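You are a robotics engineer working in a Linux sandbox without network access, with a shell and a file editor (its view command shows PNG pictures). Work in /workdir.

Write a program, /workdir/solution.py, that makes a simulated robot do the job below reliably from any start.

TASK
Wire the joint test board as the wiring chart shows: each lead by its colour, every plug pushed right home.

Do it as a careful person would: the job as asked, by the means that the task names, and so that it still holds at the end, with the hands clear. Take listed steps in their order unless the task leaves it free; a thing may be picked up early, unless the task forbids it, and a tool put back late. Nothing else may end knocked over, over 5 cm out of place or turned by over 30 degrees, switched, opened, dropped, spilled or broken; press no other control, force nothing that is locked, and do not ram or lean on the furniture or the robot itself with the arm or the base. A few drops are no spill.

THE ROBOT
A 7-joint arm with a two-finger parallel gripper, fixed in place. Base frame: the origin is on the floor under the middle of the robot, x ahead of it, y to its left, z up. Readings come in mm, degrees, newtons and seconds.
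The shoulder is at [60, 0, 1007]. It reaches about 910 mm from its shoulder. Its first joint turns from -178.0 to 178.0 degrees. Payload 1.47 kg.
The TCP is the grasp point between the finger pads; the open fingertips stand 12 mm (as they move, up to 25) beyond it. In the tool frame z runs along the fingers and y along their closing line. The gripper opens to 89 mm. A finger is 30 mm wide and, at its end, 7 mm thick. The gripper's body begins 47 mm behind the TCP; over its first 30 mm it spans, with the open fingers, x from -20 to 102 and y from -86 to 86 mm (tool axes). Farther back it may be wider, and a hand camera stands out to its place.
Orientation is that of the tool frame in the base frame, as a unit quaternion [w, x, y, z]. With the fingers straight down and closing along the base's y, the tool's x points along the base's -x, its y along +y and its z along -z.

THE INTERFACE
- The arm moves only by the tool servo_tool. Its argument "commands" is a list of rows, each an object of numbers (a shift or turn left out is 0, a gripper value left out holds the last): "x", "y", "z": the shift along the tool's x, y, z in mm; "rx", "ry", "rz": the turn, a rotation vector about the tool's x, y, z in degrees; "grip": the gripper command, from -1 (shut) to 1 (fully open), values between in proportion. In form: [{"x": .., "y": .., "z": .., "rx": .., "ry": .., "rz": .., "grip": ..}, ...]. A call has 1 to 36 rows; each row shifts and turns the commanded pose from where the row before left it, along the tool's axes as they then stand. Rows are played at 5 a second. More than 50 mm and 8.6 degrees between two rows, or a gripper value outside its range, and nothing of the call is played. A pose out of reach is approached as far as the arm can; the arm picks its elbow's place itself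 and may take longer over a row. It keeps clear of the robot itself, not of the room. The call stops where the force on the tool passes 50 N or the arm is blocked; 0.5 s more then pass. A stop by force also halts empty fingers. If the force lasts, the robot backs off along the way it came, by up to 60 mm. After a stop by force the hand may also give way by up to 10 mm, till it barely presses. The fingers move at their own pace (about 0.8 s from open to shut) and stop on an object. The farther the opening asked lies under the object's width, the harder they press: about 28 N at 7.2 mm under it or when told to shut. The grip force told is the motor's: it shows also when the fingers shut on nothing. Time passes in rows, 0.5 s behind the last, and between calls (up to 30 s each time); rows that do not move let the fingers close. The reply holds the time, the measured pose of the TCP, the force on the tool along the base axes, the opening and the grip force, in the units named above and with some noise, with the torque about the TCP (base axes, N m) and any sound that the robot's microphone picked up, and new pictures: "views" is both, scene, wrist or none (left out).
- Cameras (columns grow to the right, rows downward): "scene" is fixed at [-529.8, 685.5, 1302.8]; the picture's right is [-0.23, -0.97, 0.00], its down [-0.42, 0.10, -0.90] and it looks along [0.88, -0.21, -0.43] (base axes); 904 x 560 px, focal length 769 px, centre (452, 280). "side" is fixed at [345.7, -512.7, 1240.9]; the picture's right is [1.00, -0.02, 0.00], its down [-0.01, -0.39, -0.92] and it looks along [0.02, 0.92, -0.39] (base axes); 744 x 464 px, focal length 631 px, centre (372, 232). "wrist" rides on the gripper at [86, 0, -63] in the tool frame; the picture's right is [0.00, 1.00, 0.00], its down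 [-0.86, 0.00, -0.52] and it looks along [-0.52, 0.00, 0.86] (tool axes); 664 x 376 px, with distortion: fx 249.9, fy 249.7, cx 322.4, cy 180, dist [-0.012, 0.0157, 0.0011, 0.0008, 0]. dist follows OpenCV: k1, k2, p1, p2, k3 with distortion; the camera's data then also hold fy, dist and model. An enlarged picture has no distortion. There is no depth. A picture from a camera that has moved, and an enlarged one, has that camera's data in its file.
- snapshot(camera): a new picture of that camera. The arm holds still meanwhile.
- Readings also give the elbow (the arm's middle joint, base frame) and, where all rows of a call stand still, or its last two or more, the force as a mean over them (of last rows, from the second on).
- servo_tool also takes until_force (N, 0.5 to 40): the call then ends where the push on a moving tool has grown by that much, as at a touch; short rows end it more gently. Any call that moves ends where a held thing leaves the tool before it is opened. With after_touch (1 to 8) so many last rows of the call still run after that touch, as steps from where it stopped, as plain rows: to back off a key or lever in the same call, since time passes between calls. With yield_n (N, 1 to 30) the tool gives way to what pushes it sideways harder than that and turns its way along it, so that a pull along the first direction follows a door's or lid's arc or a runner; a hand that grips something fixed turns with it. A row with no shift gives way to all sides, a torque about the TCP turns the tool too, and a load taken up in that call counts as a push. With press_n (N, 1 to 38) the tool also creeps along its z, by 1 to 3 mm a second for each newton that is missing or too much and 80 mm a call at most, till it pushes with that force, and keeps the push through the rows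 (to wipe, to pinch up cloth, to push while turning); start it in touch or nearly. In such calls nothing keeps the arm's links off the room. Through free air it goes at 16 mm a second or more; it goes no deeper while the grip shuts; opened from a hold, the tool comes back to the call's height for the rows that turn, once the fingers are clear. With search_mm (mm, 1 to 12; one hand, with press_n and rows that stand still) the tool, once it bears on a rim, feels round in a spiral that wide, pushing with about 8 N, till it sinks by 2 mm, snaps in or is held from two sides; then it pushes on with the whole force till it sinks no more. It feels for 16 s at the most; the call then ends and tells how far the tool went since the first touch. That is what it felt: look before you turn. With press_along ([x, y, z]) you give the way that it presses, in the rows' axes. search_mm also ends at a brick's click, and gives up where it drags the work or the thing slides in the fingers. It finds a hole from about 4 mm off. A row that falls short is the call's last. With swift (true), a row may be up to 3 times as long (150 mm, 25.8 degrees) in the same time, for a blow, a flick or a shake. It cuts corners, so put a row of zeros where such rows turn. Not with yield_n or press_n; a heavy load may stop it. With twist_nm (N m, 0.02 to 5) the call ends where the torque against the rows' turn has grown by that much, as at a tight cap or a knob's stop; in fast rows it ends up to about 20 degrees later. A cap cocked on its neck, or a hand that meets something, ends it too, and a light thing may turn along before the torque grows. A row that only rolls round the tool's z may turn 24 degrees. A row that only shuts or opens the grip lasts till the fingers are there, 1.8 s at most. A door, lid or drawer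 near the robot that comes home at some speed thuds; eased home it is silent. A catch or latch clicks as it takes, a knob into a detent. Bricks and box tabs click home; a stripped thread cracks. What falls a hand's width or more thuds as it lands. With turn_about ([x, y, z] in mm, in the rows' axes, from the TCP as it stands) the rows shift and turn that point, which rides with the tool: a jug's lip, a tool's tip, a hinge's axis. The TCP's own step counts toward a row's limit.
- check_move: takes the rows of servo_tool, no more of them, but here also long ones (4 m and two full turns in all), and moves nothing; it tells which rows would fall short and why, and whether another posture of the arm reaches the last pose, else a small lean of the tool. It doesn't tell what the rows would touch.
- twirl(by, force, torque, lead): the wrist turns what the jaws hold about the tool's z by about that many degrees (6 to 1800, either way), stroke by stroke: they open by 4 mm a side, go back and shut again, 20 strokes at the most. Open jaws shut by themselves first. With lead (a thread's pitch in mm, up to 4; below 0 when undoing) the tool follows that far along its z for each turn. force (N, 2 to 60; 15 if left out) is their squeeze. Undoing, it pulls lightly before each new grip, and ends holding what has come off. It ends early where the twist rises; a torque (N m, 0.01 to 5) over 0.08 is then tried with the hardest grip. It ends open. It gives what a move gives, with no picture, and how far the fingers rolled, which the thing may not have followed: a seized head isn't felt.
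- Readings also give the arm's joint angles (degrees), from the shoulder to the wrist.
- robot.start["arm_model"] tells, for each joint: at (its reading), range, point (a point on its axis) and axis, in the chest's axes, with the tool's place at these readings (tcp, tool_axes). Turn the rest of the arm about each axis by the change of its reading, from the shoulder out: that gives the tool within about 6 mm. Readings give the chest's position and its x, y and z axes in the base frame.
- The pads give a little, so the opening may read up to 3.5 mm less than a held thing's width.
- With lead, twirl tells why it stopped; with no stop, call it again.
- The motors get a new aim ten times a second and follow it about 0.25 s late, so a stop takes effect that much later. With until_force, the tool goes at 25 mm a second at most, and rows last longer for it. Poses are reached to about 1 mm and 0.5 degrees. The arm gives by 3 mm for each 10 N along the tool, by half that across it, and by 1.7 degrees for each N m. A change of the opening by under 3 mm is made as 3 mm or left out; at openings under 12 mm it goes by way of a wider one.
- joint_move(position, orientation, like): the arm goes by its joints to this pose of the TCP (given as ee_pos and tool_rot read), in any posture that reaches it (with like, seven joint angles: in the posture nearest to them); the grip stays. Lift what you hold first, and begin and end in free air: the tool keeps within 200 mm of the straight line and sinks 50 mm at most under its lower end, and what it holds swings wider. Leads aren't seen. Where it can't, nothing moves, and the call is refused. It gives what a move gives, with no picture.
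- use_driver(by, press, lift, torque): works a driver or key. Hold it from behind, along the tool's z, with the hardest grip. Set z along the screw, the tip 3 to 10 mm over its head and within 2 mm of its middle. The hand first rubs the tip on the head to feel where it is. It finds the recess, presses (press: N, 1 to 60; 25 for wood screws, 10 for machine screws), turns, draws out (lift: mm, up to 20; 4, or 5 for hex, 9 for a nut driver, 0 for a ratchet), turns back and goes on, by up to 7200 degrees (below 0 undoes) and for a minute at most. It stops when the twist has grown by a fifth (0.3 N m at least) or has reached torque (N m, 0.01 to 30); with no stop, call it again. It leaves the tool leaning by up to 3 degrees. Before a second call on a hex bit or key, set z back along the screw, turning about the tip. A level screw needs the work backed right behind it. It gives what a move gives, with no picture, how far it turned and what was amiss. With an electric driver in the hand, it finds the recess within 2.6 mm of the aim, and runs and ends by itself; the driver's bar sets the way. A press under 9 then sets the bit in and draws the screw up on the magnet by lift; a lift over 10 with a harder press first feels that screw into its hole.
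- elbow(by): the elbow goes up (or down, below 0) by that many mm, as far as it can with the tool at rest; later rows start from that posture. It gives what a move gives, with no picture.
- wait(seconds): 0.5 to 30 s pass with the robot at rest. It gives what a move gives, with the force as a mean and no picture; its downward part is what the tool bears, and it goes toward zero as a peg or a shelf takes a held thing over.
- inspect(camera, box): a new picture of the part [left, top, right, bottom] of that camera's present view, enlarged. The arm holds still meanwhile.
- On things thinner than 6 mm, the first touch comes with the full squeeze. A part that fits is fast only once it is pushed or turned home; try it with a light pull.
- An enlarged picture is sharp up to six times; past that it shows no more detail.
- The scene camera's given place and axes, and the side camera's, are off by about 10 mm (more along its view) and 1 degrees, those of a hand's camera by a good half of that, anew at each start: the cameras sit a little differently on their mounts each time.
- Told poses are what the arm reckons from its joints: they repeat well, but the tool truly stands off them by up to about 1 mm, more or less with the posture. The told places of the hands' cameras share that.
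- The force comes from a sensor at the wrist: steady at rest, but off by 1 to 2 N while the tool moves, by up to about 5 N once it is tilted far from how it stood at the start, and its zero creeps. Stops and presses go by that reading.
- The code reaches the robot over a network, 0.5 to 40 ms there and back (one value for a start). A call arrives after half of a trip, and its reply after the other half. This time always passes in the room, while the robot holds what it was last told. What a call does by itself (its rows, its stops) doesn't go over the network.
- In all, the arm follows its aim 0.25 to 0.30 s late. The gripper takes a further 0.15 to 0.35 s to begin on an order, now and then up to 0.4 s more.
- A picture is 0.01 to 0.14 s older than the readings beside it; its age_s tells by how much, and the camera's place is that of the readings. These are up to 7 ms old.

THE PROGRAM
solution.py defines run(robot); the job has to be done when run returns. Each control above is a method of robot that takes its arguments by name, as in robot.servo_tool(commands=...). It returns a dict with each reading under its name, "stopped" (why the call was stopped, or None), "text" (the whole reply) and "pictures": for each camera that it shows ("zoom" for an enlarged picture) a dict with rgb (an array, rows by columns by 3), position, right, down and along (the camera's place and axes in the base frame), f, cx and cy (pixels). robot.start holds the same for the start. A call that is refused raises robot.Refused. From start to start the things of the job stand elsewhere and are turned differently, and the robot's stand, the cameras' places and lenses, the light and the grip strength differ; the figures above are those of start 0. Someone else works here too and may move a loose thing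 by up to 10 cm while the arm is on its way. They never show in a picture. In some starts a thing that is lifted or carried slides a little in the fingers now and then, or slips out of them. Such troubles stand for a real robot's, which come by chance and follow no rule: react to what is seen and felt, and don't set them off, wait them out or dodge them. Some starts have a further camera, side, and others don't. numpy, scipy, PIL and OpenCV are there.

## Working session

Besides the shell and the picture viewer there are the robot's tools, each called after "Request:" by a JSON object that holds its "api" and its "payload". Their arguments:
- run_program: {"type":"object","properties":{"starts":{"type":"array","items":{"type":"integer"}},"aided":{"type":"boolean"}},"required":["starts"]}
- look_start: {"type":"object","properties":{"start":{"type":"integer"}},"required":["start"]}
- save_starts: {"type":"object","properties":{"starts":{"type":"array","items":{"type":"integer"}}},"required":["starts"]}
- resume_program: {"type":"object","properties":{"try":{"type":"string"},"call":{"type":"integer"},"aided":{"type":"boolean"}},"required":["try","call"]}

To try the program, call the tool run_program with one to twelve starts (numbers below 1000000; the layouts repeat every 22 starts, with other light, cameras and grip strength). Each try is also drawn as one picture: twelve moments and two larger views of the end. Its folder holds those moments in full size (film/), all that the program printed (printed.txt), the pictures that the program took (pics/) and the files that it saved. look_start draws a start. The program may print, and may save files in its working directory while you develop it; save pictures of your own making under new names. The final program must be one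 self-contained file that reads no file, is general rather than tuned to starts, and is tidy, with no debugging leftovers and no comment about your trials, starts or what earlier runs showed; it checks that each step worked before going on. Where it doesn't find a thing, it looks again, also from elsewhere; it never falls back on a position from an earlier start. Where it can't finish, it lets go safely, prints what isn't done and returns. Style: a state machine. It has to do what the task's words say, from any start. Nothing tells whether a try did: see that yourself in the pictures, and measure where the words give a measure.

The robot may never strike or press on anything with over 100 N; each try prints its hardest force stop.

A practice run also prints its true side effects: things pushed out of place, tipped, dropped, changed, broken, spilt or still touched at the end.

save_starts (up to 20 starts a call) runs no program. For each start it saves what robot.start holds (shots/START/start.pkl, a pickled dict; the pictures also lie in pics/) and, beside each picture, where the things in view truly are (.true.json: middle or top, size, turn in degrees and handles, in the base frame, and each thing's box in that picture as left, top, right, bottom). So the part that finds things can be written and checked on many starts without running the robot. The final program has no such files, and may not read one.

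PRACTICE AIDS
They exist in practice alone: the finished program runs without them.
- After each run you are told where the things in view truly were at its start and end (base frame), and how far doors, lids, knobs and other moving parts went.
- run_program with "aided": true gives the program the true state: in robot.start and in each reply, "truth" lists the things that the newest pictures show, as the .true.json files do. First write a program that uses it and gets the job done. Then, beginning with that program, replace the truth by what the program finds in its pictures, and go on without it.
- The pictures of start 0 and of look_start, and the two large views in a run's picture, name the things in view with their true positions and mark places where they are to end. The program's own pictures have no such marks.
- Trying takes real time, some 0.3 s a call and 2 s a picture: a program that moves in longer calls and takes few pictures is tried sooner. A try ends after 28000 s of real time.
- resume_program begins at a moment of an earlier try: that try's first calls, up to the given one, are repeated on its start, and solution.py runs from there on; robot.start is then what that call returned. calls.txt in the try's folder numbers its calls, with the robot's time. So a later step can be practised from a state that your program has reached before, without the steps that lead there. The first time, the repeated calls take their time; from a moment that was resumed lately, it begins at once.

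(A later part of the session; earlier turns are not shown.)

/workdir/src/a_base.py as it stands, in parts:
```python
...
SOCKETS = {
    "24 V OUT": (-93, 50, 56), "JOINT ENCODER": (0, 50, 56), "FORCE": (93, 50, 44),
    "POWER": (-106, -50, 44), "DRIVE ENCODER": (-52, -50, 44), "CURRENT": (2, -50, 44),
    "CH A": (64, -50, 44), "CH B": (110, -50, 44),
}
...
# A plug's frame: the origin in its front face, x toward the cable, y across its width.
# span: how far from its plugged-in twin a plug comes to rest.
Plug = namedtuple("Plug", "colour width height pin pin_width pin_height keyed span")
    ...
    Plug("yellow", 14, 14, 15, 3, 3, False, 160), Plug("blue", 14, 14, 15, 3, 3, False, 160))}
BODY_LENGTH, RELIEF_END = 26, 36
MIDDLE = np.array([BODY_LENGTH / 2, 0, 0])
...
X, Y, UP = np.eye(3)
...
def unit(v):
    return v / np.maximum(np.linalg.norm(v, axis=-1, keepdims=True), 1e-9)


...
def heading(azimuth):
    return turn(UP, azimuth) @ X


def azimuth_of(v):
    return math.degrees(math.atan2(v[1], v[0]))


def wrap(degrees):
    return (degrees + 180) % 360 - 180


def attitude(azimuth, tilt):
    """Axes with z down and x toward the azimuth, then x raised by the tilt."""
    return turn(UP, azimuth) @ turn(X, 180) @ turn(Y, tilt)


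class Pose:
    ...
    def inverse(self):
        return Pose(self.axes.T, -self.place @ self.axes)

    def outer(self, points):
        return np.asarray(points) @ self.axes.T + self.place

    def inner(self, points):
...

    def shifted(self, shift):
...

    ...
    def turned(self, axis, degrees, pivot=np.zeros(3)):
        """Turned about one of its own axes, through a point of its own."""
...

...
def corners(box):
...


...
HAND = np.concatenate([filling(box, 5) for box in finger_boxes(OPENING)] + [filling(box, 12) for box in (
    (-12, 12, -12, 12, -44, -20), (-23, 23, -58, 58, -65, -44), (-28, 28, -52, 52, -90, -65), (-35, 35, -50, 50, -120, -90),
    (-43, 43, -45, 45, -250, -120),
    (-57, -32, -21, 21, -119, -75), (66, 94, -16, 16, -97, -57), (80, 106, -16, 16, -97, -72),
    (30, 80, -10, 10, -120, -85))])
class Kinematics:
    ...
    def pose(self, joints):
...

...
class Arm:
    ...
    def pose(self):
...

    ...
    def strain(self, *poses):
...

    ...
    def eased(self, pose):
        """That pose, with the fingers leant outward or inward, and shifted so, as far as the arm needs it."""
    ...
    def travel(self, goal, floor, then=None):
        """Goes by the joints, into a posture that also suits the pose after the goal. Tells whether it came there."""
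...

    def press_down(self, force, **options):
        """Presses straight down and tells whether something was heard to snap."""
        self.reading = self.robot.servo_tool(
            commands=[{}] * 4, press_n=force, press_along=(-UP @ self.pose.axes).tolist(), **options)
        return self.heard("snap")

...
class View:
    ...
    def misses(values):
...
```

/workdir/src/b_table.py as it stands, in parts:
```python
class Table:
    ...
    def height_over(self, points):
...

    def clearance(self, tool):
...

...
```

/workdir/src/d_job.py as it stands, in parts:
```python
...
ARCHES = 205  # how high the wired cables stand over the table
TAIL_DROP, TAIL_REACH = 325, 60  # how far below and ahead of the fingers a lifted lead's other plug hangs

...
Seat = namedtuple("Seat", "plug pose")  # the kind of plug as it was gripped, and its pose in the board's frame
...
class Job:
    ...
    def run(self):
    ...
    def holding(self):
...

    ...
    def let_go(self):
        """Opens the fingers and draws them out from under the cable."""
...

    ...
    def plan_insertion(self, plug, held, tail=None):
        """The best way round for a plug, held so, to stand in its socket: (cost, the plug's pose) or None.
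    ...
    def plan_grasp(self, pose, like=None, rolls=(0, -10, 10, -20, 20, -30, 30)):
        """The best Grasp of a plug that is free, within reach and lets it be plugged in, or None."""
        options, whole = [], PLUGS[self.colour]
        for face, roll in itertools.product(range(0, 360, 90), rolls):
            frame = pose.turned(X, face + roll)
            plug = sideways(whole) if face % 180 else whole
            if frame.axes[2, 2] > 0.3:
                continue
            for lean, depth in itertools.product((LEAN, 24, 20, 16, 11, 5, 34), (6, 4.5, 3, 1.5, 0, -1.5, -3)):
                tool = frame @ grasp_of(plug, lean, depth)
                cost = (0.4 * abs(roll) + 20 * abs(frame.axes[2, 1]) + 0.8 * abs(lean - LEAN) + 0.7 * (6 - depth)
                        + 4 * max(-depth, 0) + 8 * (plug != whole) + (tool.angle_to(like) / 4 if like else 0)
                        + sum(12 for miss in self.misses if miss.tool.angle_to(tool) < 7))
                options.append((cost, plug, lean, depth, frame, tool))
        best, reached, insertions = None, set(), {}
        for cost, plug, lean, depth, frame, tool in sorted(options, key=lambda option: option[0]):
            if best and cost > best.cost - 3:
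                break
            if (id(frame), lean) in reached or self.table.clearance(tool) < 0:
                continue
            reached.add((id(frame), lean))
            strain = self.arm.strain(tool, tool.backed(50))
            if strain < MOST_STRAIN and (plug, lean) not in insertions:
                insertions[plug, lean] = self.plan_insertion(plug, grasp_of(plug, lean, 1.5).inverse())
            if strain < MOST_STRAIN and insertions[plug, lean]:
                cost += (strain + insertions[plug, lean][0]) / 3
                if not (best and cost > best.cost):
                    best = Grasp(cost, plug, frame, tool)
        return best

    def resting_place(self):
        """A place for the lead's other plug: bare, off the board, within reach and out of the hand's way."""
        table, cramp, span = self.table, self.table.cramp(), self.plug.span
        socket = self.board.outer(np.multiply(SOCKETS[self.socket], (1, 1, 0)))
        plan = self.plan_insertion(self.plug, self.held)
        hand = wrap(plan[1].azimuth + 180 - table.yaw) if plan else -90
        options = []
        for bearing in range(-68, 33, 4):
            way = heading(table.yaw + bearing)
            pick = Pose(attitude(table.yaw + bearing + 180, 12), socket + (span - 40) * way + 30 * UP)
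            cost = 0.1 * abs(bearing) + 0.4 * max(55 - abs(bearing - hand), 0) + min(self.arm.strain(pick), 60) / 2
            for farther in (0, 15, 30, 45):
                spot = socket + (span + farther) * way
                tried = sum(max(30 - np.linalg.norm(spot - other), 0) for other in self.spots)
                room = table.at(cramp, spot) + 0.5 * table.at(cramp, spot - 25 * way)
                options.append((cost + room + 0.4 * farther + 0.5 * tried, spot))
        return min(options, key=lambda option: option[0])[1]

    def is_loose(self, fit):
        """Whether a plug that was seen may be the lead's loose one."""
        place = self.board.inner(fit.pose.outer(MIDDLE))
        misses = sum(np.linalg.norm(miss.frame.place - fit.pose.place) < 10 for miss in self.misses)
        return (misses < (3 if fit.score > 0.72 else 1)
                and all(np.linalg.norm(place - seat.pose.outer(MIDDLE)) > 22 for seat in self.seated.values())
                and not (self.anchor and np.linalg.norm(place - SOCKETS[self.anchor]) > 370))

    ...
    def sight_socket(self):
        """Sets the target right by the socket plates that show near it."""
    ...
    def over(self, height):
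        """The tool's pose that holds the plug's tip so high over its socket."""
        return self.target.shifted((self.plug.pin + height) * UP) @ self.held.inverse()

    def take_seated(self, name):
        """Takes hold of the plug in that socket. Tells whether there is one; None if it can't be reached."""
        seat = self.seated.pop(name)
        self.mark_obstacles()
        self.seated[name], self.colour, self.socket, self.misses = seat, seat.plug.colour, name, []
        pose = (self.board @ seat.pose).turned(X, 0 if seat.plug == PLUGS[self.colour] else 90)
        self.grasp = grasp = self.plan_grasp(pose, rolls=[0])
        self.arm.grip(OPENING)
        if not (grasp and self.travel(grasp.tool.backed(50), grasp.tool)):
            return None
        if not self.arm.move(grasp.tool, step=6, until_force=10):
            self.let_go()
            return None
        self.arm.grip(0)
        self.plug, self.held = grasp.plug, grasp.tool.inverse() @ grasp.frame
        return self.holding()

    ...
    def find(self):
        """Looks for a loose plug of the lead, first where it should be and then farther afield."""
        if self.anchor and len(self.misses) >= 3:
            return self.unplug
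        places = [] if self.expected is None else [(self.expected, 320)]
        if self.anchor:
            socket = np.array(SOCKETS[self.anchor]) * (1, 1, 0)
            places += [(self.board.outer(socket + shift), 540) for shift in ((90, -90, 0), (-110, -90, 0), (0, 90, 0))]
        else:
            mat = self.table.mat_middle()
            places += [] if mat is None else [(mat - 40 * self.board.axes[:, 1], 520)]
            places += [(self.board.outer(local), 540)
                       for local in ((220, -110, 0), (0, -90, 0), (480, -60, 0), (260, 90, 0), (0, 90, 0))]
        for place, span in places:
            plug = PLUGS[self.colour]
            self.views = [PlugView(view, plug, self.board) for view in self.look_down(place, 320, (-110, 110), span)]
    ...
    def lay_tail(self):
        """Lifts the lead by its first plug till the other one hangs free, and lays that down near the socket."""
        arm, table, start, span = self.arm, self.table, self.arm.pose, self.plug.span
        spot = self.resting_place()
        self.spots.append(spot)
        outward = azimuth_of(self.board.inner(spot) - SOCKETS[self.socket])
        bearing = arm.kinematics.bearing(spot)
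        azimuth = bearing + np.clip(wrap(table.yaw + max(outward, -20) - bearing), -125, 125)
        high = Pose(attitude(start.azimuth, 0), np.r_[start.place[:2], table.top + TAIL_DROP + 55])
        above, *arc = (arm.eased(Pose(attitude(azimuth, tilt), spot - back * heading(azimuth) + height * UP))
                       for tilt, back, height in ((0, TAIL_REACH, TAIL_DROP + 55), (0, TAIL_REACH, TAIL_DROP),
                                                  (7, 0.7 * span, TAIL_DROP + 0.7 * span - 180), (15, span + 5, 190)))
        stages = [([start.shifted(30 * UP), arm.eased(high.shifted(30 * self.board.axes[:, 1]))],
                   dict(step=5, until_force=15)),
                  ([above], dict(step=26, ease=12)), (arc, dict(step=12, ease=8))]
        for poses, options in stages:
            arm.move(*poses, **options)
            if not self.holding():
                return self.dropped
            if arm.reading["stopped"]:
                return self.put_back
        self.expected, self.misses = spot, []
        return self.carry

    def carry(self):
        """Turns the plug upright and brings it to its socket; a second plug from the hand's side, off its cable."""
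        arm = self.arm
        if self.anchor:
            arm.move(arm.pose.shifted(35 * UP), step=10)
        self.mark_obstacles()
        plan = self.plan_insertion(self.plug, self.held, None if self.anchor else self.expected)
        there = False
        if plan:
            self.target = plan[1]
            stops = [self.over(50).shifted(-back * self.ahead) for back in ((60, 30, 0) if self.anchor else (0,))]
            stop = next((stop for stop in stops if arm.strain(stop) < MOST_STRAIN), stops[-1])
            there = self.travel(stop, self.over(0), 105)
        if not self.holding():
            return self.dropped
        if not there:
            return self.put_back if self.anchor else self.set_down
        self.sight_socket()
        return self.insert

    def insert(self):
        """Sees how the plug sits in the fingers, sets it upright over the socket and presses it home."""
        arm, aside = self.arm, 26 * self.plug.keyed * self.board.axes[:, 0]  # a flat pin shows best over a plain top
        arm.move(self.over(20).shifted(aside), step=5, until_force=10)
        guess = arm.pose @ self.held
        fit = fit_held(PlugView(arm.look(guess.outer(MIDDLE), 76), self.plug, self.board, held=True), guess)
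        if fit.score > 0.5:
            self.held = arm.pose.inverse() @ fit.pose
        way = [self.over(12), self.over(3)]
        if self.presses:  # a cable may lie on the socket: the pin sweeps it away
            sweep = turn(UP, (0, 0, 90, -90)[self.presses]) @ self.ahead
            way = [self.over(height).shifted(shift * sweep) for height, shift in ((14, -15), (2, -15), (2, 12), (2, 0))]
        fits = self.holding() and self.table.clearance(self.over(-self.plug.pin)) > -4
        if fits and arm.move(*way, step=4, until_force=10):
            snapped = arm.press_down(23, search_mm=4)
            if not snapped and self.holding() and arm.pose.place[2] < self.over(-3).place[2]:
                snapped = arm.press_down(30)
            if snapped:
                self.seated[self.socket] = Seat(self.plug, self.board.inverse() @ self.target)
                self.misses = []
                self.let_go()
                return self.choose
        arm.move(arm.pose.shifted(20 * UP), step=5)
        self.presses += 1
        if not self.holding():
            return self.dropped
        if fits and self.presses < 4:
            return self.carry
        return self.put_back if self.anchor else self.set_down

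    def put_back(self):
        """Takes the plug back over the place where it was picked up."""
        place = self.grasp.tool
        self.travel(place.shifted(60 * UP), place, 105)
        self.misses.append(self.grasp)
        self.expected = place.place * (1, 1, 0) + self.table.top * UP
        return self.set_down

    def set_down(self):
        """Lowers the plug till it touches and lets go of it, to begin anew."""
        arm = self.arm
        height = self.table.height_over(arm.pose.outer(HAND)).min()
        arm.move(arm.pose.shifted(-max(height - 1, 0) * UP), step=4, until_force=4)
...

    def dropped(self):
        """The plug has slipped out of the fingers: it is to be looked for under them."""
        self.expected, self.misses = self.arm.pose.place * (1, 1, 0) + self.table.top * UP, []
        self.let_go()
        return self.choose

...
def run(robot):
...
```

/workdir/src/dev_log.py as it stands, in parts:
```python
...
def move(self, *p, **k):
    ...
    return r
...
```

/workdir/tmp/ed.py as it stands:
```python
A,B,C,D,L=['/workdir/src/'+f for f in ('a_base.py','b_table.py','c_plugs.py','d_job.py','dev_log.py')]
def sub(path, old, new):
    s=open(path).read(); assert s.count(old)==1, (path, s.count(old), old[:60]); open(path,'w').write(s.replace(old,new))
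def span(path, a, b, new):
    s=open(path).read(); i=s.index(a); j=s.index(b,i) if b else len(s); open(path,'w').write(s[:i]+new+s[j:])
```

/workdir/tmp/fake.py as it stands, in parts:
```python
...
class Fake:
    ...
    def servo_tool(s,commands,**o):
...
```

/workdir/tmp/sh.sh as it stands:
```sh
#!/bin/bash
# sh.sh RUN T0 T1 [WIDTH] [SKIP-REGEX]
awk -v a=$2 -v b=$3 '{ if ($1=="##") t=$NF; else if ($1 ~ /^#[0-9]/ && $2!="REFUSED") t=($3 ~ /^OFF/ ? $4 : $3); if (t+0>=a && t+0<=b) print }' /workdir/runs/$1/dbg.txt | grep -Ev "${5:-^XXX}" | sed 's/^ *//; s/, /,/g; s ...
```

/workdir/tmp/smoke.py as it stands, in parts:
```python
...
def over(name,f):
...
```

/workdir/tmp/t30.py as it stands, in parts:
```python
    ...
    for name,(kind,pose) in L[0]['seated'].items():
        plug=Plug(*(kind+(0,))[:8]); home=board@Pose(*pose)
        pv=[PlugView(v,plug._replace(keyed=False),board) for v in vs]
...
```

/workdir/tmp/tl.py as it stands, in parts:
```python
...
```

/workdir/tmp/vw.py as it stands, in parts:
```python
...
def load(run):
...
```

```bash
cd /workdir/tmp && python3 - <<'E'
from ed import *
sub(A,'''    def press_down(self, force, **options):
        """Presses straight down and tells whether something was heard to snap."""
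        self.reading = self.robot.servo_tool(
            commands=[{}] * 4, press_n=force, press_along=(-UP @ self.pose.axes).tolist(), **options)
''','''    def press_down(self, force, tilt=0, **options):
        """Presses straight down, tilting the hand meanwhile. Tells whether something was heard to snap."""
        rows = [{}] * 2 + [{"ry": tilt / 8}] * (8 if tilt else 0) + [{}] * 2
        self.reading = self.robot.servo_tool(
            commands=rows, press_n=force, press_along=(-UP @ self.pose.axes).tolist(), **options)
''')
sub(D,'''TAIL_DROP, TAIL_REACH''','''GIVE = 4  # how far the wrist tilts under the push that a plug takes
TAIL_DROP, TAIL_REACH''')
sub(D,'''        """The tool's pose that holds the plug's tip so high over its socket."""
        return self.target.shifted((self.plug.pin + height) * UP) @ self.held.inverse()
''','''        """The tool's pose that holds the plug's tip so high over its socket, leaning against the wrist's give."""
        plug = self.target.turned(Y, -GIVE / 2, -self.plug.pin * X)
        return plug.shifted((self.plug.pin + height) * UP) @ self.held.inverse()

    def press_home(self):
        """Feels for the hole and pushes; if the plug jams halfway, rights it under a harder push."""
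        arm = self.arm
        if arm.press_down(23, search_mm=4):
            return True
        if not self.holding() or arm.pose.place[2] > self.over(-3).place[2]:
            return False
        lean = Rotation.from_matrix((self.over(0).inverse() @ arm.pose).axes).as_rotvec(degrees=True)[1]
        return arm.press_down(30, -lean - GIVE / 4, turn_about=self.held.place.tolist())
''')
sub(D,'''        if fits and arm.move(*way, step=4, until_force=10):
            snapped = arm.press_down(23, search_mm=4)
            if not snapped and self.holding() and arm.pose.place[2] < self.over(-3).place[2]:
                snapped = arm.press_down(30)
            if snapped:
                self.seated[self.socket] = Seat(self.plug, self.board.inverse() @ self.target)
                self.misses = []
                self.let_go()
                return self.choose
        arm.move(arm.pose.shifted(20 * UP), step=5)
        self.presses += 1
        if not self.holding():
            return self.dropped
        if fits and self.presses < 4:
            return self.carry
        return self.put_back if self.anchor else self.set_down
''','''        if fits and arm.move(*way, step=4, until_force=10) and self.press_home():
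            self.seated[self.socket] = Seat(self.plug, self.board.inverse() @ self.target)
            self.misses = []
            self.let_go()
            return self.choose
        arm.move(arm.pose.shifted(35 * UP), step=3)
        self.presses += 1
        if not self.holding():
            return self.dropped
        return self.carry if fits and self.presses < 4 else self.put_back
''')
sub(D,'''            return self.put_back if self.anchor else self.set_down
        self.sight_socket()''','''            return self.put_back
        self.sight_socket()''')
span(D,'    def put_back','    def dropped','''    def put_back(self):
        """Takes the plug back to where it was picked up and lays it down, to begin anew."""
        arm, place = self.arm, self.grasp.tool
        self.travel(place.shifted(60 * UP), place, 105)
        height = self.table.height_over(arm.pose.outer(HAND)).min()
        arm.move(arm.pose.shifted(-max(height - 1, 0) * UP), step=4, until_force=4)
        self.expected = arm.pose.place * (1, 1, 0) + self.table.top * UP
        self.misses.append(self.grasp)
        self.let_go()
        return self.survey

''')
sub(D,'self.grasp = grasp = self.plan_grasp(pose, rolls=[0])','grasp = self.plan_grasp(pose, rolls=[0])')
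sub(D,'''        options, whole = [], PLUGS[self.colour]
''','''        options, whole = [], PLUGS[self.colour]
        body = corners((0, BODY_LENGTH, -whole.width / 2, whole.width / 2, -whole.height / 2, whole.height / 2))
        underside = pose.outer(np.r_[body, [-whole.pin * X]])[:, 2].min()  # it may lie on something unseen
''')
sub(D,'''            if (id(frame), lean) in reached or self.table.clearance(tool) < 0:
                continue
''','''            if ((id(frame), lean) in reached or self.table.clearance(tool) < 0
                    or tool.outer(HAND)[:, 2].min() < underside - 1.5):
                continue
''')
sub(D,'''                and all(np.linalg.norm(place - seat.pose.outer(MIDDLE)) > 22 for seat in self.seated.values())
''','''                and all(np.linalg.norm((place - SOCKETS[name]) * (1, 1, 0.3)) > 20 for name in self.seated)
''')
sub(D,'[(self.expected, 320)]','[(self.expected, 460)]')
sub(D,'''            places += [(self.board.outer(socket + shift), 540) for shift in ((90, -90, 0), (-110, -90, 0), (0, 90, 0))]''',
'''            shifts = (170, 90, 0), (90, -90, 0), (-110, -90, 0), (-50, 90, 0)
            places += [(self.board.outer(socket + shift), 540) for shift in shifts]''')
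sub(D,'''            cost = 0.1 * abs(bearing) + 0.4 * max(55 - abs(bearing - hand), 0) + min(self.arm.strain(pick), 60) / 2
''','''            cost = (0.15 * abs(bearing + self.plug.drift) + 0.4 * max(55 - abs(bearing - hand), 0)
                    + min(self.arm.strain(pick), 60) / 2)
''')
span(A,'# span: how far','BODY_LENGTH, RELIEF_END','''# span: how far from its plugged-in twin a plug comes to rest; drift: how far round its cable pushes it.
Plug = namedtuple("Plug", "colour width height pin pin_width pin_height keyed span drift")
PLUGS = {plug.colour: plug for plug in (
    Plug("red", 14, 14, 10, 5, 5, False, 160, 0), Plug("grey", 16, 14, 14, 12, 7.6, True, 220, 20),
    Plug("yellow", 14, 14, 15, 3, 3, False, 160, 0), Plug("blue", 14, 14, 15, 3, 3, False, 160, 0))}
''')
span(D,'        outward = azimuth_of(self.board.inner(spot)','        for poses, options in stages:','''        inward = unit((self.board.outer(SOCKETS[self.socket]) - spot) * (1, 1, 0))
        # Held as it will be plugged in, the cable stays untwisted; but a flat plug is to tip onto its broad side.
        plan = not self.plug.keyed and self.plan_insertion(self.plug, self.held, spot)
        bearing = arm.kinematics.bearing(spot)
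        azimuth = bearing + np.clip(wrap((plan[1].azimuth if plan else azimuth_of(-inward)) - bearing), -125, 125)
        below = spot - TAIL_REACH * heading(azimuth)
        above, *arc = (arm.eased(Pose(attitude(azimuth, tilt), below + way * inward + height * UP))
                       for tilt, way, height in ((0, 0, TAIL_DROP + 55), (0, 0, TAIL_DROP),
                                                 (7, 0.7 * span - 60, 0.7 * span + 150), (15, span - 45, 190)))
        high = Pose(attitude(start.azimuth, 0), np.r_[start.place[:2], table.top + TAIL_DROP + 55])
        stages = [([start.shifted(30 * UP), arm.eased(high.shifted(30 * self.board.axes[:, 1]))],
                   dict(step=5, until_force=15)),
                  ([above], dict(step=26, ease=12)), (arc, dict(step=12, ease=8))]
''')
for f in ('t27.py','t30.py'):
    s=open(f).read().replace("+(0,))[:8]","+(0,0))[:9]"); open(f,'w').write(s)
E
cd .. && ./mk.sh dev_log.py && cd tmp && (SEED=1 N=0 python3 smoke.py | cut -c1-300 & python3 fake.py v 18 15 | cut -c1-400; wait) 2>&1 | tail -14
```

```text
18 yaw -36 r 723 t 459 legs 105 cpu 13 r g4 th28 spot[   9 -161] sw-15 J6=42 | r g2 th28 sw45 J6=36 | g g5 th28 spot[215   4] sw0 J6=24 | UNPLUG spot[207 -25] sw0 J6=24 | g g29 th20 sw90 J6=80 | y g5 th28 spot[224 -50] sw-15 J6=31 | y g0 th28 sw-15 J6=39 | b g7 th28 spot[251  28] sw30 J6=23 | b g8 th28 sw-15 J6=32
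     lay_tail servo strain inf jump 7 J[ 57.  21.   0.  71.  -0.  64. 113.]
15 yaw -45 r 524 t 392 legs 96 cpu 12 r g5 th28 spot[  17 -153] sw-15 J6=68 | r g6 th28 sw-60 J6=101 | g g4 th28 spot[218  19] sw0 J6=36 | g g15 th28 sw90 J6=61 | y g5 th28 spot[224 -50] sw-15 J6=53 | y g1 th28 sw0 J6=50 | b g6 th28 spot[239 115] sw60 J6=47 | b g3 th28 sw-15 J6=52
     find leg strain inf d 30 J[ 94.  10.  25. 116. -62.  77. 110.]
     find leg strain inf d 41 J[120.   7.   0. 112. -41.  83.  69.]
     find leg strain inf d 21 J[123.  44. -25.  70. -38.  87. 139.]
t 507.1999999999908 survey:None@26 pick:yellow@286
```

Request:
{"api": "run_program", "payload": {"starts": [2,15,18,3], "aided": true}}

```text
start 2: the program ran to its end; ended at 695 s after 385 calls; force stops 0; side effects: none; picture: runs/017_start2/film.png
truly, at the start (base frame, mm): red lead middle [675.0, 293.0, 761.0]; red plug middle [591.0, 242.0, 765.0], turned -44.0 degrees; red plug middle [625.0, 208.0, 765.0], turned -44.0 degrees; grey lead middle [541.0, 425.0, 761.0]; grey plug middle [456.0, 372.0, 765.0], turned -44.0 degrees; grey plug middle [490.0, 338.0, 765.0], turned -44.0 degrees; yellow lead middle [608.0, 359.0, 761.0]; yellow plug middle [522.0, 306.0, 765.0], turned -44.0 degrees; yellow plug middle [557.0, 272.0, 765.0], turned -44.0 degrees; blue lead middle [743.0, 228.0, 761.0]; blue plug middle [657.0, 174.0, 765.0], turned -44.0 degrees; blue plug middle [691.0, 141.0, 765.0], turned -44.0 degrees; joint test board middle [346.0, 564.0, 777.0], turned -42.0 degrees; kitting board middle [620.0, 304.0, 754.0], turned -44.0 degrees
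truly, at the end (base frame, mm): red lead middle [271.0, 645.0, 902.0]; red plug middle [234.0, 597.0, 807.0], turned -59.0 degrees; red plug middle [310.0, 664.0, 819.0], turned 4.0 degrees; grey lead middle [323.0, 590.0, 835.0]; grey plug middle [274.0, 561.0, 805.0], turned -42.0 degrees; grey plug middle [379.0, 602.0, 817.0], turned -43.0 degrees; yellow lead middle [365.0, 520.0, 887.0]; yellow plug middle [361.0, 484.0, 805.0], turned -71.0 degrees; yellow plug middle [315.0, 525.0, 805.0], turned -55.0 degrees; blue lead middle [463.0, 508.0, 842.0]; blue plug middle [449.0, 540.0, 805.0], turned -11.0 degrees; blue plug middle [396.0, 453.0, 805.0], turned 110.0 degrees; joint test board middle [346.0, 564.0, 777.0], turned -42.0 degrees; wiring chart middle [432.0, 889.0, 883.0], turned -50.0 degrees
truly, parts that move: test lamp switch turns from -7 (shut) to 7 (open) degrees: 7 at the start, 7 to 7 on the way, 7 at the end; tracker power switch turns from -7 (shut) to 7 (open) degrees: -7 at the start, -7 to -7 on the way, -7 at the end
t 695.0 survey:None@34 pick:yellow@415 pick:blue@561 unplug:blue@594

start 15: the program ran to its end; ended at 611 s after 350 calls; force stops 1, the hardest at 50 N; side effects: none; picture: runs/017_start15/film.png
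truly, at the start (base frame, mm): red lead middle [465.0, 231.0, 761.0]; red plug middle [378.0, 185.0, 765.0], turned -48.0 degrees; red plug middle [410.0, 149.0, 765.0], turned -48.0 degrees; grey lead middle [339.0, 371.0, 761.0]; grey plug middle [251.0, 323.0, 765.0], turned -48.0 degrees; grey plug middle [283.0, 288.0, 765.0], turned -48.0 degrees; yellow lead middle [402.0, 301.0, 761.0]; yellow plug middle [313.0, 253.0, 765.0], turned -48.0 degrees; yellow plug middle [346.0, 218.0, 765.0], turned -48.0 degrees; blue lead middle [529.0, 162.0, 761.0]; blue plug middle [439.0, 114.0, 765.0], turned -48.0 degrees; blue plug middle [472.0, 78.0, 765.0], turned -48.0 degrees; joint test board middle [139.0, 498.0, 777.0], turned -35.0 degrees; kitting board middle [411.0, 246.0, 754.0], turned -48.0 degrees
truly, at the end (base frame, mm): red lead middle [46.0, 579.0, 897.0]; red plug middle [24.0, 517.0, 807.0], turned -20.0 degrees; red plug middle [91.0, 592.0, 819.0], turned 12.0 degrees; grey lead middle [111.0, 514.0, 837.0]; grey plug middle [68.0, 486.0, 805.0], turned -35.0 degrees; grey plug middle [167.0, 539.0, 817.0], turned -36.0 degrees; yellow lead middle [162.0, 460.0, 885.0]; yellow plug middle [163.0, 420.0, 805.0], turned -50.0 degrees; yellow plug middle [112.0, 455.0, 805.0], turned -35.0 degrees; blue lead middle [231.0, 443.0, 888.0]; blue plug middle [244.0, 485.0, 805.0], turned 12.0 degrees; blue plug middle [201.0, 393.0, 805.0], turned 116.0 degrees; joint test board middle [139.0, 498.0, 777.0], turned -35.0 degrees
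truly, parts that move: test lamp switch turns from -7 (shut) to 7 (open) degrees: 7 at the start, 7 to 7 on the way, 7 at the end; tracker power switch turns from -7 (shut) to 7 (open) degrees: -7 at the start, -7 to -7 on the way, -7 at the end; log key slides from 0 (shut) to 5 (open) mm: -0 at the start, -0 to -0 on the way, -0 at the end
t 611.2 survey:None@34 pick:red@140 pick:red@166

start 18: the program ran to its end; ended at 688 s after 378 calls; force stops 0; side effects: none; picture: runs/017_start18/film.png
truly, at the start (base frame, mm): red lead middle [574.0, 331.0, 761.0]; red plug middle [491.0, 277.0, 765.0], turned -43.0 degrees; red plug middle [526.0, 245.0, 765.0], turned -43.0 degrees; grey lead middle [437.0, 460.0, 761.0]; grey plug middle [353.0, 405.0, 765.0], turned -43.0 degrees; grey plug middle [388.0, 372.0, 765.0], turned -43.0 degrees; yellow lead middle [505.0, 395.0, 761.0]; yellow plug middle [421.0, 340.0, 765.0], turned -43.0 degrees; yellow plug middle [456.0, 307.0, 765.0], turned -43.0 degrees; blue lead middle [643.0, 266.0, 761.0]; blue plug middle [558.0, 211.0, 765.0], turned -43.0 degrees; blue plug middle [593.0, 178.0, 765.0], turned -43.0 degrees
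truly, at the end (base frame, mm): red lead middle [193.0, 698.0, 902.0]; red plug middle [162.0, 645.0, 807.0], turned -48.0 degrees; red plug middle [228.0, 722.0, 819.0], turned 12.0 degrees; grey lead middle [260.0, 635.0, 830.0]; grey plug middle [207.0, 616.0, 805.0], turned -32.0 degrees; grey plug middle [305.0, 671.0, 817.0], turned -34.0 degrees; yellow lead middle [303.0, 594.0, 884.0]; yellow plug middle [305.0, 552.0, 805.0], turned -48.0 degrees; yellow plug middle [253.0, 586.0, 805.0], turned -49.0 degrees; blue lead middle [400.0, 591.0, 831.0]; blue plug middle [383.0, 620.0, 805.0], turned -2.0 degrees; blue plug middle [343.0, 526.0, 805.0], turned 118.0 degrees; joint test board middle [278.0, 629.0, 777.0], turned -33.0 degrees; wiring chart middle [355.0, 943.0, 883.0], turned -42.0 degrees
truly, parts that move: test lamp switch turns from -7 (shut) to 7 (open) degrees: 7 at the start, 7 to 7 on the way, 7 at the end; tracker power switch turns from -7 (shut) to 7 (open) degrees: -7 at the start, -7 to -7 on the way, -7 at the end; log key slides from 0 (shut) to 5 (open) mm: -0 at the start, -0 to -0 on the way, -0 at the end
t 687.8 survey:None@33 unplug:blue@507 unplug:blue@586

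start 3: the program ran to its end; ended at 921 s after 479 calls; force stops 0; side effects: none; picture: runs/017_start3/film.png
truly, at the start (base frame, mm): red lead middle [619.0, 275.0, 761.0]; red plug middle [530.0, 233.0, 765.0], turned -51.0 degrees; red plug middle [560.0, 196.0, 765.0], turned -51.0 degrees; grey lead middle [501.0, 421.0, 761.0]; grey plug middle [410.0, 378.0, 765.0], turned -51.0 degrees; grey plug middle [440.0, 340.0, 765.0], turned -51.0 degrees; yellow lead middle [560.0, 347.0, 761.0]; yellow plug middle [469.0, 304.0, 765.0], turned -51.0 degrees; yellow plug middle [499.0, 267.0, 765.0], turned -51.0 degrees; blue lead middle [679.0, 202.0, 761.0]; blue plug middle [587.0, 159.0, 765.0], turned -51.0 degrees; blue plug middle [617.0, 121.0, 765.0], turned -51.0 degrees; kitting board middle [566.0, 292.0, 754.0], turned -51.0 degrees
truly, at the end (base frame, mm): red lead middle [169.0, 680.0, 860.0]; red plug middle [231.0, 673.0, 819.0], turned -88.0 degrees; red plug middle [152.0, 610.0, 807.0], turned -44.0 degrees; grey lead middle [276.0, 602.0, 838.0]; grey plug middle [191.0, 572.0, 805.0], turned 135.0 degrees; grey plug middle [297.0, 608.0, 817.0], turned -44.0 degrees; yellow lead middle [281.0, 532.0, 884.0]; yellow plug middle [274.0, 491.0, 805.0], turned -58.0 degrees; yellow plug middle [230.0, 534.0, 805.0], turned -47.0 degrees; blue lead middle [366.0, 508.0, 885.0]; blue plug middle [364.0, 543.0, 805.0], turned -14.0 degrees; blue plug middle [307.0, 459.0, 805.0], turned 28.0 degrees; joint test board middle [263.0, 572.0, 777.0], turned -44.0 degrees; wiring chart middle [349.0, 879.0, 883.0], turned -37.0 degrees
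truly, parts that move: test lamp switch turns from -7 (shut) to 7 (open) degrees: 7 at the start, 7 to 7 on the way, 7 at the end; log key slides from 0 (shut) to 5 (open) mm: -0 at the start, -0 to -0 on the way, -0 at the end; tracker power switch turns from -7 (shut) to 7 (open) degrees: -7 at the start, -7 to -7 on the way, -7 at the end
t 920.9 survey:None@34 dropped:grey@193 unplug:blue@575 unplug:blue@654 unplug:blue@733 unplug:blue@812
```

```bash
cd /workdir/tmp && python3 sm.py 017_start2,017_start15,017_start18,017_start3 | sed 's/ S:\[[^]]*\]//' | cut -c1-260
```

```text
== 017_start2
SURVEY
38 red POWE F[0.95 [444,-83,16]L-0;0.94 [397,-81,16]L1] +3 +4 (c14 th20 d-0.0 w14.0) spot[30,-135] land(38,-122,15)t54 sw-15 H1.00/14 nosnap SNAP
126 red 24 F[0.92 [17,-132,14]L42] +3 +4 (c7 th28 d6.0 w14.0) sw45 H0.99/27 SNAP
169 gre JOIN F[0.83 [209,-71,21]L-16;0.79 [257,-74,17]L-4] +3 +4 (c10 th28 d0.0 w16.0) spot[218,19] land(205,34,21)t72 sw0 H0.88/17 SNAP
251 gre DRIV F[] F[0.86 [218,159,9]L18] +3 +4 (c10 th34 d4.5 w16.0) sw0 H0.86/30 SNAP
318 yel CHA F[0.95 [351,-78,17]L-0;0.95 [303,-76,16]L0] +3 +4 (c11 th24 d-0.0 w14.0) spot[224,-50] land(226,-33,18)t75 sw-30 H1.00/22 SNAP
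389 yel CURR F[0.94 [222,-38,20]L5] +3 +4 (c13 th28 d6.0 w18.8)
415 yel CURR F[0.95 [222,-38,21]L7;0.83 [63,-49,59]L77] +3 +4 (c17 th28 d3.0 w14.4) sw-15 H0.99/30 SNAP
462 blu FORC F[0.94 [491,-85,15]L2;0.95 [539,-88,16]L1] +3 +4 (c20 th16 d0.0 w14.0) spot[253,61] land(234,82,17)t79 sw45 H0.99/15 SNAP
532 blu CHB F[0.96 [200,91,16]L-12] +3 +4 (c31 th28 d-3.0 w15.2)
561 blu CHB F[0.96 [198,91,17]L-24] UNPLUG <pop> spot[251,28] land(255,36,17)t80 sw30 H0.97/24 SNAP
637 blu CHB F[0.93 [222,56,16]L1] +3 +4 (c23 th11 d1.5 w14.0) sw60 H0.99/10 SNAP
686 blu CHECK
== 017_start15
SURVEY
39 red POWE F[0.96 [374,-122,16]L0;0.96 [421,-133,16]L-1] +3 +4 (c6 th28 d-0.0 w13.9) spot[75,-146] land(75,-122,13)t61 sw15 H1.00/28 SNAP
111 red 24 REF REF F[0.92 [51,-114,13]L38] +3 +4 (c25 th28 d0.0 w19.1)
140 red 24 F[0.91 [50,-114,13]L36] +3 +4 (c23 th34 d1.5 w18.0)
166 red 24 F[0.91 [51,-115,13]L34] +3 +4 (c20 th28 d-1.5 w13.9) sw45 H1.00/22 nosnap SNAP FORCE
228 gre JOIN F[0.88 [238,-91,16]L1;0.86 [191,-80,20]L-13] +3 +4 (c5 th28 d0.0 w15.9) spot[218,19] land(197,25,19)t73 sw0 H0.87/27 SNAP
309 gre DRIV F[0.94 [251,89,18]L9] +3 +4 (c5 th28 d3.0 w15.9) sw0 H0.85/19 SNAP short
361 yel CHA F[0.96 [329,-112,16]L-1;0.96 [283,-101,16]L1] +3 +4 (c5 th28 d0.0 w13.9) spot[224,-50] land(227,-30,20)t65 sw-15 H0.99/24 SNAP
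433 yel CURR F[0.95 [219,-38,19]L14] +3 +4 (c2 th28 d6.0 w13.9) REF sw0 H0.99/28 SNAP
481 blu FORC REF F[0.95 [466,-143,15]L2;0.95 [512,-154,15]L2] +3 +4 (c6 th28 d-0.0 w13.9) spot[250,83] land(237,105,12)t65 sw45 H0.99/27 SNAP
553 blu CHB F[0.97 [206,111,8]L-10] +3 +4 (c6 th28 d-0.0 w13.9) sw60 H0.96/24 SNAP
602 blu CHECK
== 017_start18
SURVEY
37 red POWE F[0.96 [369,-182,17]L1;0.96 [416,-190,17]L1] +3 +4 (c4 th28 d0.0 w14.0) spot[9,-161] land(17,-142,14)t62 sw-15 H0.99/28 SNAP
107 red 24 F[0.91 [2,-138,15]L39] +3 +4 (c7 th28 d6.0 w14.0) sw45 H0.99/29 SNAP
150 gre JOIN F[0.84 [232,-157,18]L1;0.65 [186,-145,22]L-4] +3 +4 (c5 th28 d1.5 w15.9) spot[218,19] land(203,22,19)t82 sw-0 H0.84/27 SNAP
230 gre DRIV F[0.81 [202,22,19]L-6] +3 +4 (c14 th28 d1.5 w14.0) sw90 H0.80/27 SNAP
276 yel CHA F[0.96 [324,-174,17]L1;0.96 [277,-165,18]L1] +3 +4 (c4 th28 d1.5 w14.0) spot[224,-50] land(224,-36,21)t65 sw-15 H1.00/29 SNAP
349 yel CURR F[0.96 [216,-41,21]L6] +3 +4 (c9 th28 d6.0 w14.0) sw-15 H0.99/28 SNAP
398 blu FORC F[0.96 [509,-207,15]L2;0.95 [462,-199,15]L2] +3 +4 (c7 th28 d-0.0 w14.0) spot[253,50] land(239,73,11)t75 sw30 H0.99/28 SNAP
471 blu CHB F[0.92 [208,84,8]L-4;0.86 [89,49,54]L88] UNPLUG <pop> spot[250,17] land(252,21,17)t82 sw30 H0.95/29 SNAP
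550 blu CHB F[0.89 [175,80,12]L-1] UNPLUG <pop> spot[239,-15] land(243,-8,17)t82 sw30 H0.98/29 SNAP
628 blu CHB F[0.95 [208,22,16]L-2;0.85 [90,51,52]L82] +3 +4 (c28 th5 d1.5 w14.0) sw60 H0.99/5 SNAP
678 blu CHECK
== 017_start3
SURVEY
39 red POWE F[0.96 [427,-62,15]L-1;0.96 [474,-67,16]L-0] +3 +4 (c6 th28 d0.0 w14.0) spot[30,-135] land(-1,-122,14)t58 sw0 H0.94/25 SNAP
108 red 24 F[0.92 [-11,-127,13]L36] +3 +4 (c6 th28 d6.0 w14.0) sw45 H0.95/27 SNAP
153 gre JOIN F[0.85 [288,-45,17]L-4;0.82 [239,-39,16]L-5] +3 +4 (c4 th28 d1.5 w16.0) spot[218,19] <thud> DROPPED
193 gre JOIN F[0.91 [264,-55,17]L6;0.89 [230,-33,17]L0] +3 +4 (c22 th28 d0.0 w14.0) spot[207,-25] land(155,-14,19)t50 sw90 H0.85/25 SNAP
273 gre DRIV F[0.89 [167,50,19]L34] +3 +4 (c9 th28 d6.0 w16.0) sw0 H0.73/5 nosnap SNAP
344 yel CHA F[0.96 [334,-50,16]L1;0.96 [381,-56,16]L-1] +3 +4 (c5 th28 d0.0 w14.0) spot[224,-50] land(228,-28,21)t64 sw-15 H0.94/28 SNAP
419 yel CURR F[0.96 [219,-36,18]L15] +3 +4 (c1 th28 d6.0 w14.0) sw0 H0.94/28 SNAP
466 blu FORC F[0.95 [520,-73,16]L2;0.95 [567,-79,17]L2] +3 +4 (c9 th28 d0.0 w14.0) spot[250,83] land(235,99,17)t81 sw45 H0.96/21 SNAP
540 blu CHB F[0.95 [151,114,7]L-7;0.87 [90,48,53]L89] UNPLUG <pop> spot[239,115] land(215,121,12)t84 sw45 H0.93/28 SNAP
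617 blu CHB F[0.94 [166,125,9]L-21] UNPLUG <pop> spot[253,50] land(231,62,17)t80 sw45 H0.91/22 SNAP
696 blu CHB F[0.91 [165,89,7]L2;0.88 [90,49,52]L85] UNPLUG <pop> spot[229,135] land(211,141,10)t73 sw45 H0.93/28 SNAP
775 blu CHB F[0.99 [197,141,10]L-25] UNPLUG <pop> spot[250,17] land(252,22,17)t78 sw30 H0.92/28 SNAP
856 blu CHB F[0.96 [207,45,8]L-0] +3 +4 (c19 th20 d1.5 w14.4) sw-15 H0.92/17 SNAP
909 blu CHECK
```

```bash
cd /workdir/tmp && python3 tl.py 017_start3 515 545 | cut -c1-100; python3 tl.py 017_start18 525 553 | cut -c1-100; ./sh.sh 017_start15 212 234 330 'look' | cut -c1-330 | head -14
```

```text
273 move 520.4 [193,19,205] az135 t13  [191,21,176]t55 [236,99,18]t73
274 move 522.0 [180,16,190] az135 t14  [177,18,162]t54 [235,99,17]t81
275 leg 523.8 [144,25,164] az146 t42  [128,31,141]t28 [232,100,17]t79
276 leg 525.6 [108,35,137] az135 t60  [92,51,120]t9 [155,114,10]t71
279 move 528.7 [109,35,107] az135 t60  [92,51,90]t8 [154,114,8]t83
281 move 532.7 [111,33,87] az135 t67  [94,51,73]t2 [153,115,8]t87
282 press 536.4 [112,32,67] az136 t71  [94,49,55]t1 [153,115,7]t90
283 grip 537.6 [112,32,67] az136 t71  [94,49,55]t1 [153,115,7]t90
284 move 539.6 [180,-33,119] az136 t71  [94,49,55]t1 [153,115,7]t90
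285 leg 540.8 [180,-33,234] az136 t71  [94,49,55]t1 [153,115,7]t90
286 leg 542.4 [170,-18,238] az143 t49  [94,49,55]t1 [153,115,7]t90
287 leg 543.9 [160,-4,242] az128 t25  [94,49,55]t1 [153,115,7]t90
288 move 530.3 [179,-14,205] az120 t13  [178,-16,180]t49 [253,21,19]t74
289 move 531.8 [166,-11,189] az120 t15  [165,-12,164]t47 [252,21,17]t82
290 leg 533.7 [134,13,163] az132 t45  [120,19,141]t18 [238,29,18]t81
291 leg 535.4 [100,36,138] az120 t60  [88,52,120]t2 [175,81,10]t77
294 move 538.5 [103,34,107] az120 t60  [91,50,90]t2 [175,81,10]t82
296 move 543.0 [104,33,90] az120 t59  [93,49,72]t2 [175,81,10]t82
297 press 546.5 [105,32,72] az121 t62  [92,49,56]t1 [174,80,11]t82
298 grip 547.8 [105,33,72] az121 t62  [92,49,56]t1 [174,80,11]t82
299 move 549.8 [151,-43,138] az121 t62  [92,49,56]t0 [174,80,11]t82
300 leg 550.9 [150,-43,230] az120 t63  [92,49,56]t0 [174,80,11]t82
301 leg 552.6 [145,-38,239] az123 t44  [92,49,56]t0 [174,80,11]t82
#137 press 221.9 [-75,31,86] az136 t67 J [86,19,-4,134,152,42,-166] F6 w 13.9 ['the tool went since the first touch: [0.9,-2.4,-3.8]'] [([-106,-50,57],-20,1),([-94,49,73],12,3)]
#138 press 224.9 [-76,32,81] az136 t67 J [85,20,-4,133,152,42,-166] F32 w 13.9 ['heard: snap'] [([-106,-50,57],-20,1),([-94,50,69],12,1)]
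#139 grip 225.8 [-76,32,79] az137 t66 J [85,20,-4,133,151,42,-165] F3 w 30.7 ['stops so far: 1,the hardest at 50 N','stopped in row 1: the force on the tool passed its limit at 50 N (the readings are from after the stop); the c'] [([-106,-50,57],-20,1),([-94,50,69],12,0)]
#140 move 227.8 [-9,-32,138] az137 t66 J [82,-3,-5,151,142,39,-160] F0 w 14.5 ['stops so far: 1,the hardest at 50 N'] [([-106,-50,57],-20,1),([-94,50,69],12,1)]
## choose red 24 V OUT 227.8
## find grey JOINT ENCODER 227.8
#141 leg 229 [-10,-32,230] az136 t67 J [88,-17,-7,148,133,23,-147] F0 w 14.5 ['stops so far: 1,the hardest at 50 N'] [([191,-80,15],-48,90),([237,-90,15],-48,90)]
#142 leg 230.7 [53,-50,236] az141 t55 J [62,-22,-2,152,86,47,-99] F0 w 14.5 ['stops so far: 1,the hardest at 50 N'] [([191,-80,15],-48,90),([237,-90,15],-48,90)]
#143 leg 232.2 [117,-68,242] az128 t32 J [51,-23,-2,146,55,58,-64] F0 w 14.5 ['stops so far: 1,the hardest at 50 N'] [([191,-80,15],-48,90),([237,-90,15],-48,90)]
#144 leg 233.7 [180,-86,240] az99 t15 J [50,-30,-1,146,27,55,-26] F0 w 14.5 ['stops so far: 1,the hardest at 50 N'] [([191,-80,15],-48,90),([237,-90,15],-48,90)]
```

```bash
cd /workdir/tmp && python3 - <<'E'
from vw import load
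import subprocess
args=[]
for r in ('017_start3','017_start18','017_start2','016_start14'):
    L=load(r); idx=[i for i,d in enumerate(L) if d['state']=='find' and d['socket']=='CH B'][::2][:3]
    args.append(r+':'+','.join(map(str,idx)))
subprocess.run(['python3','vw.py','3','440']+args)
E
```

```text
(no output)
```

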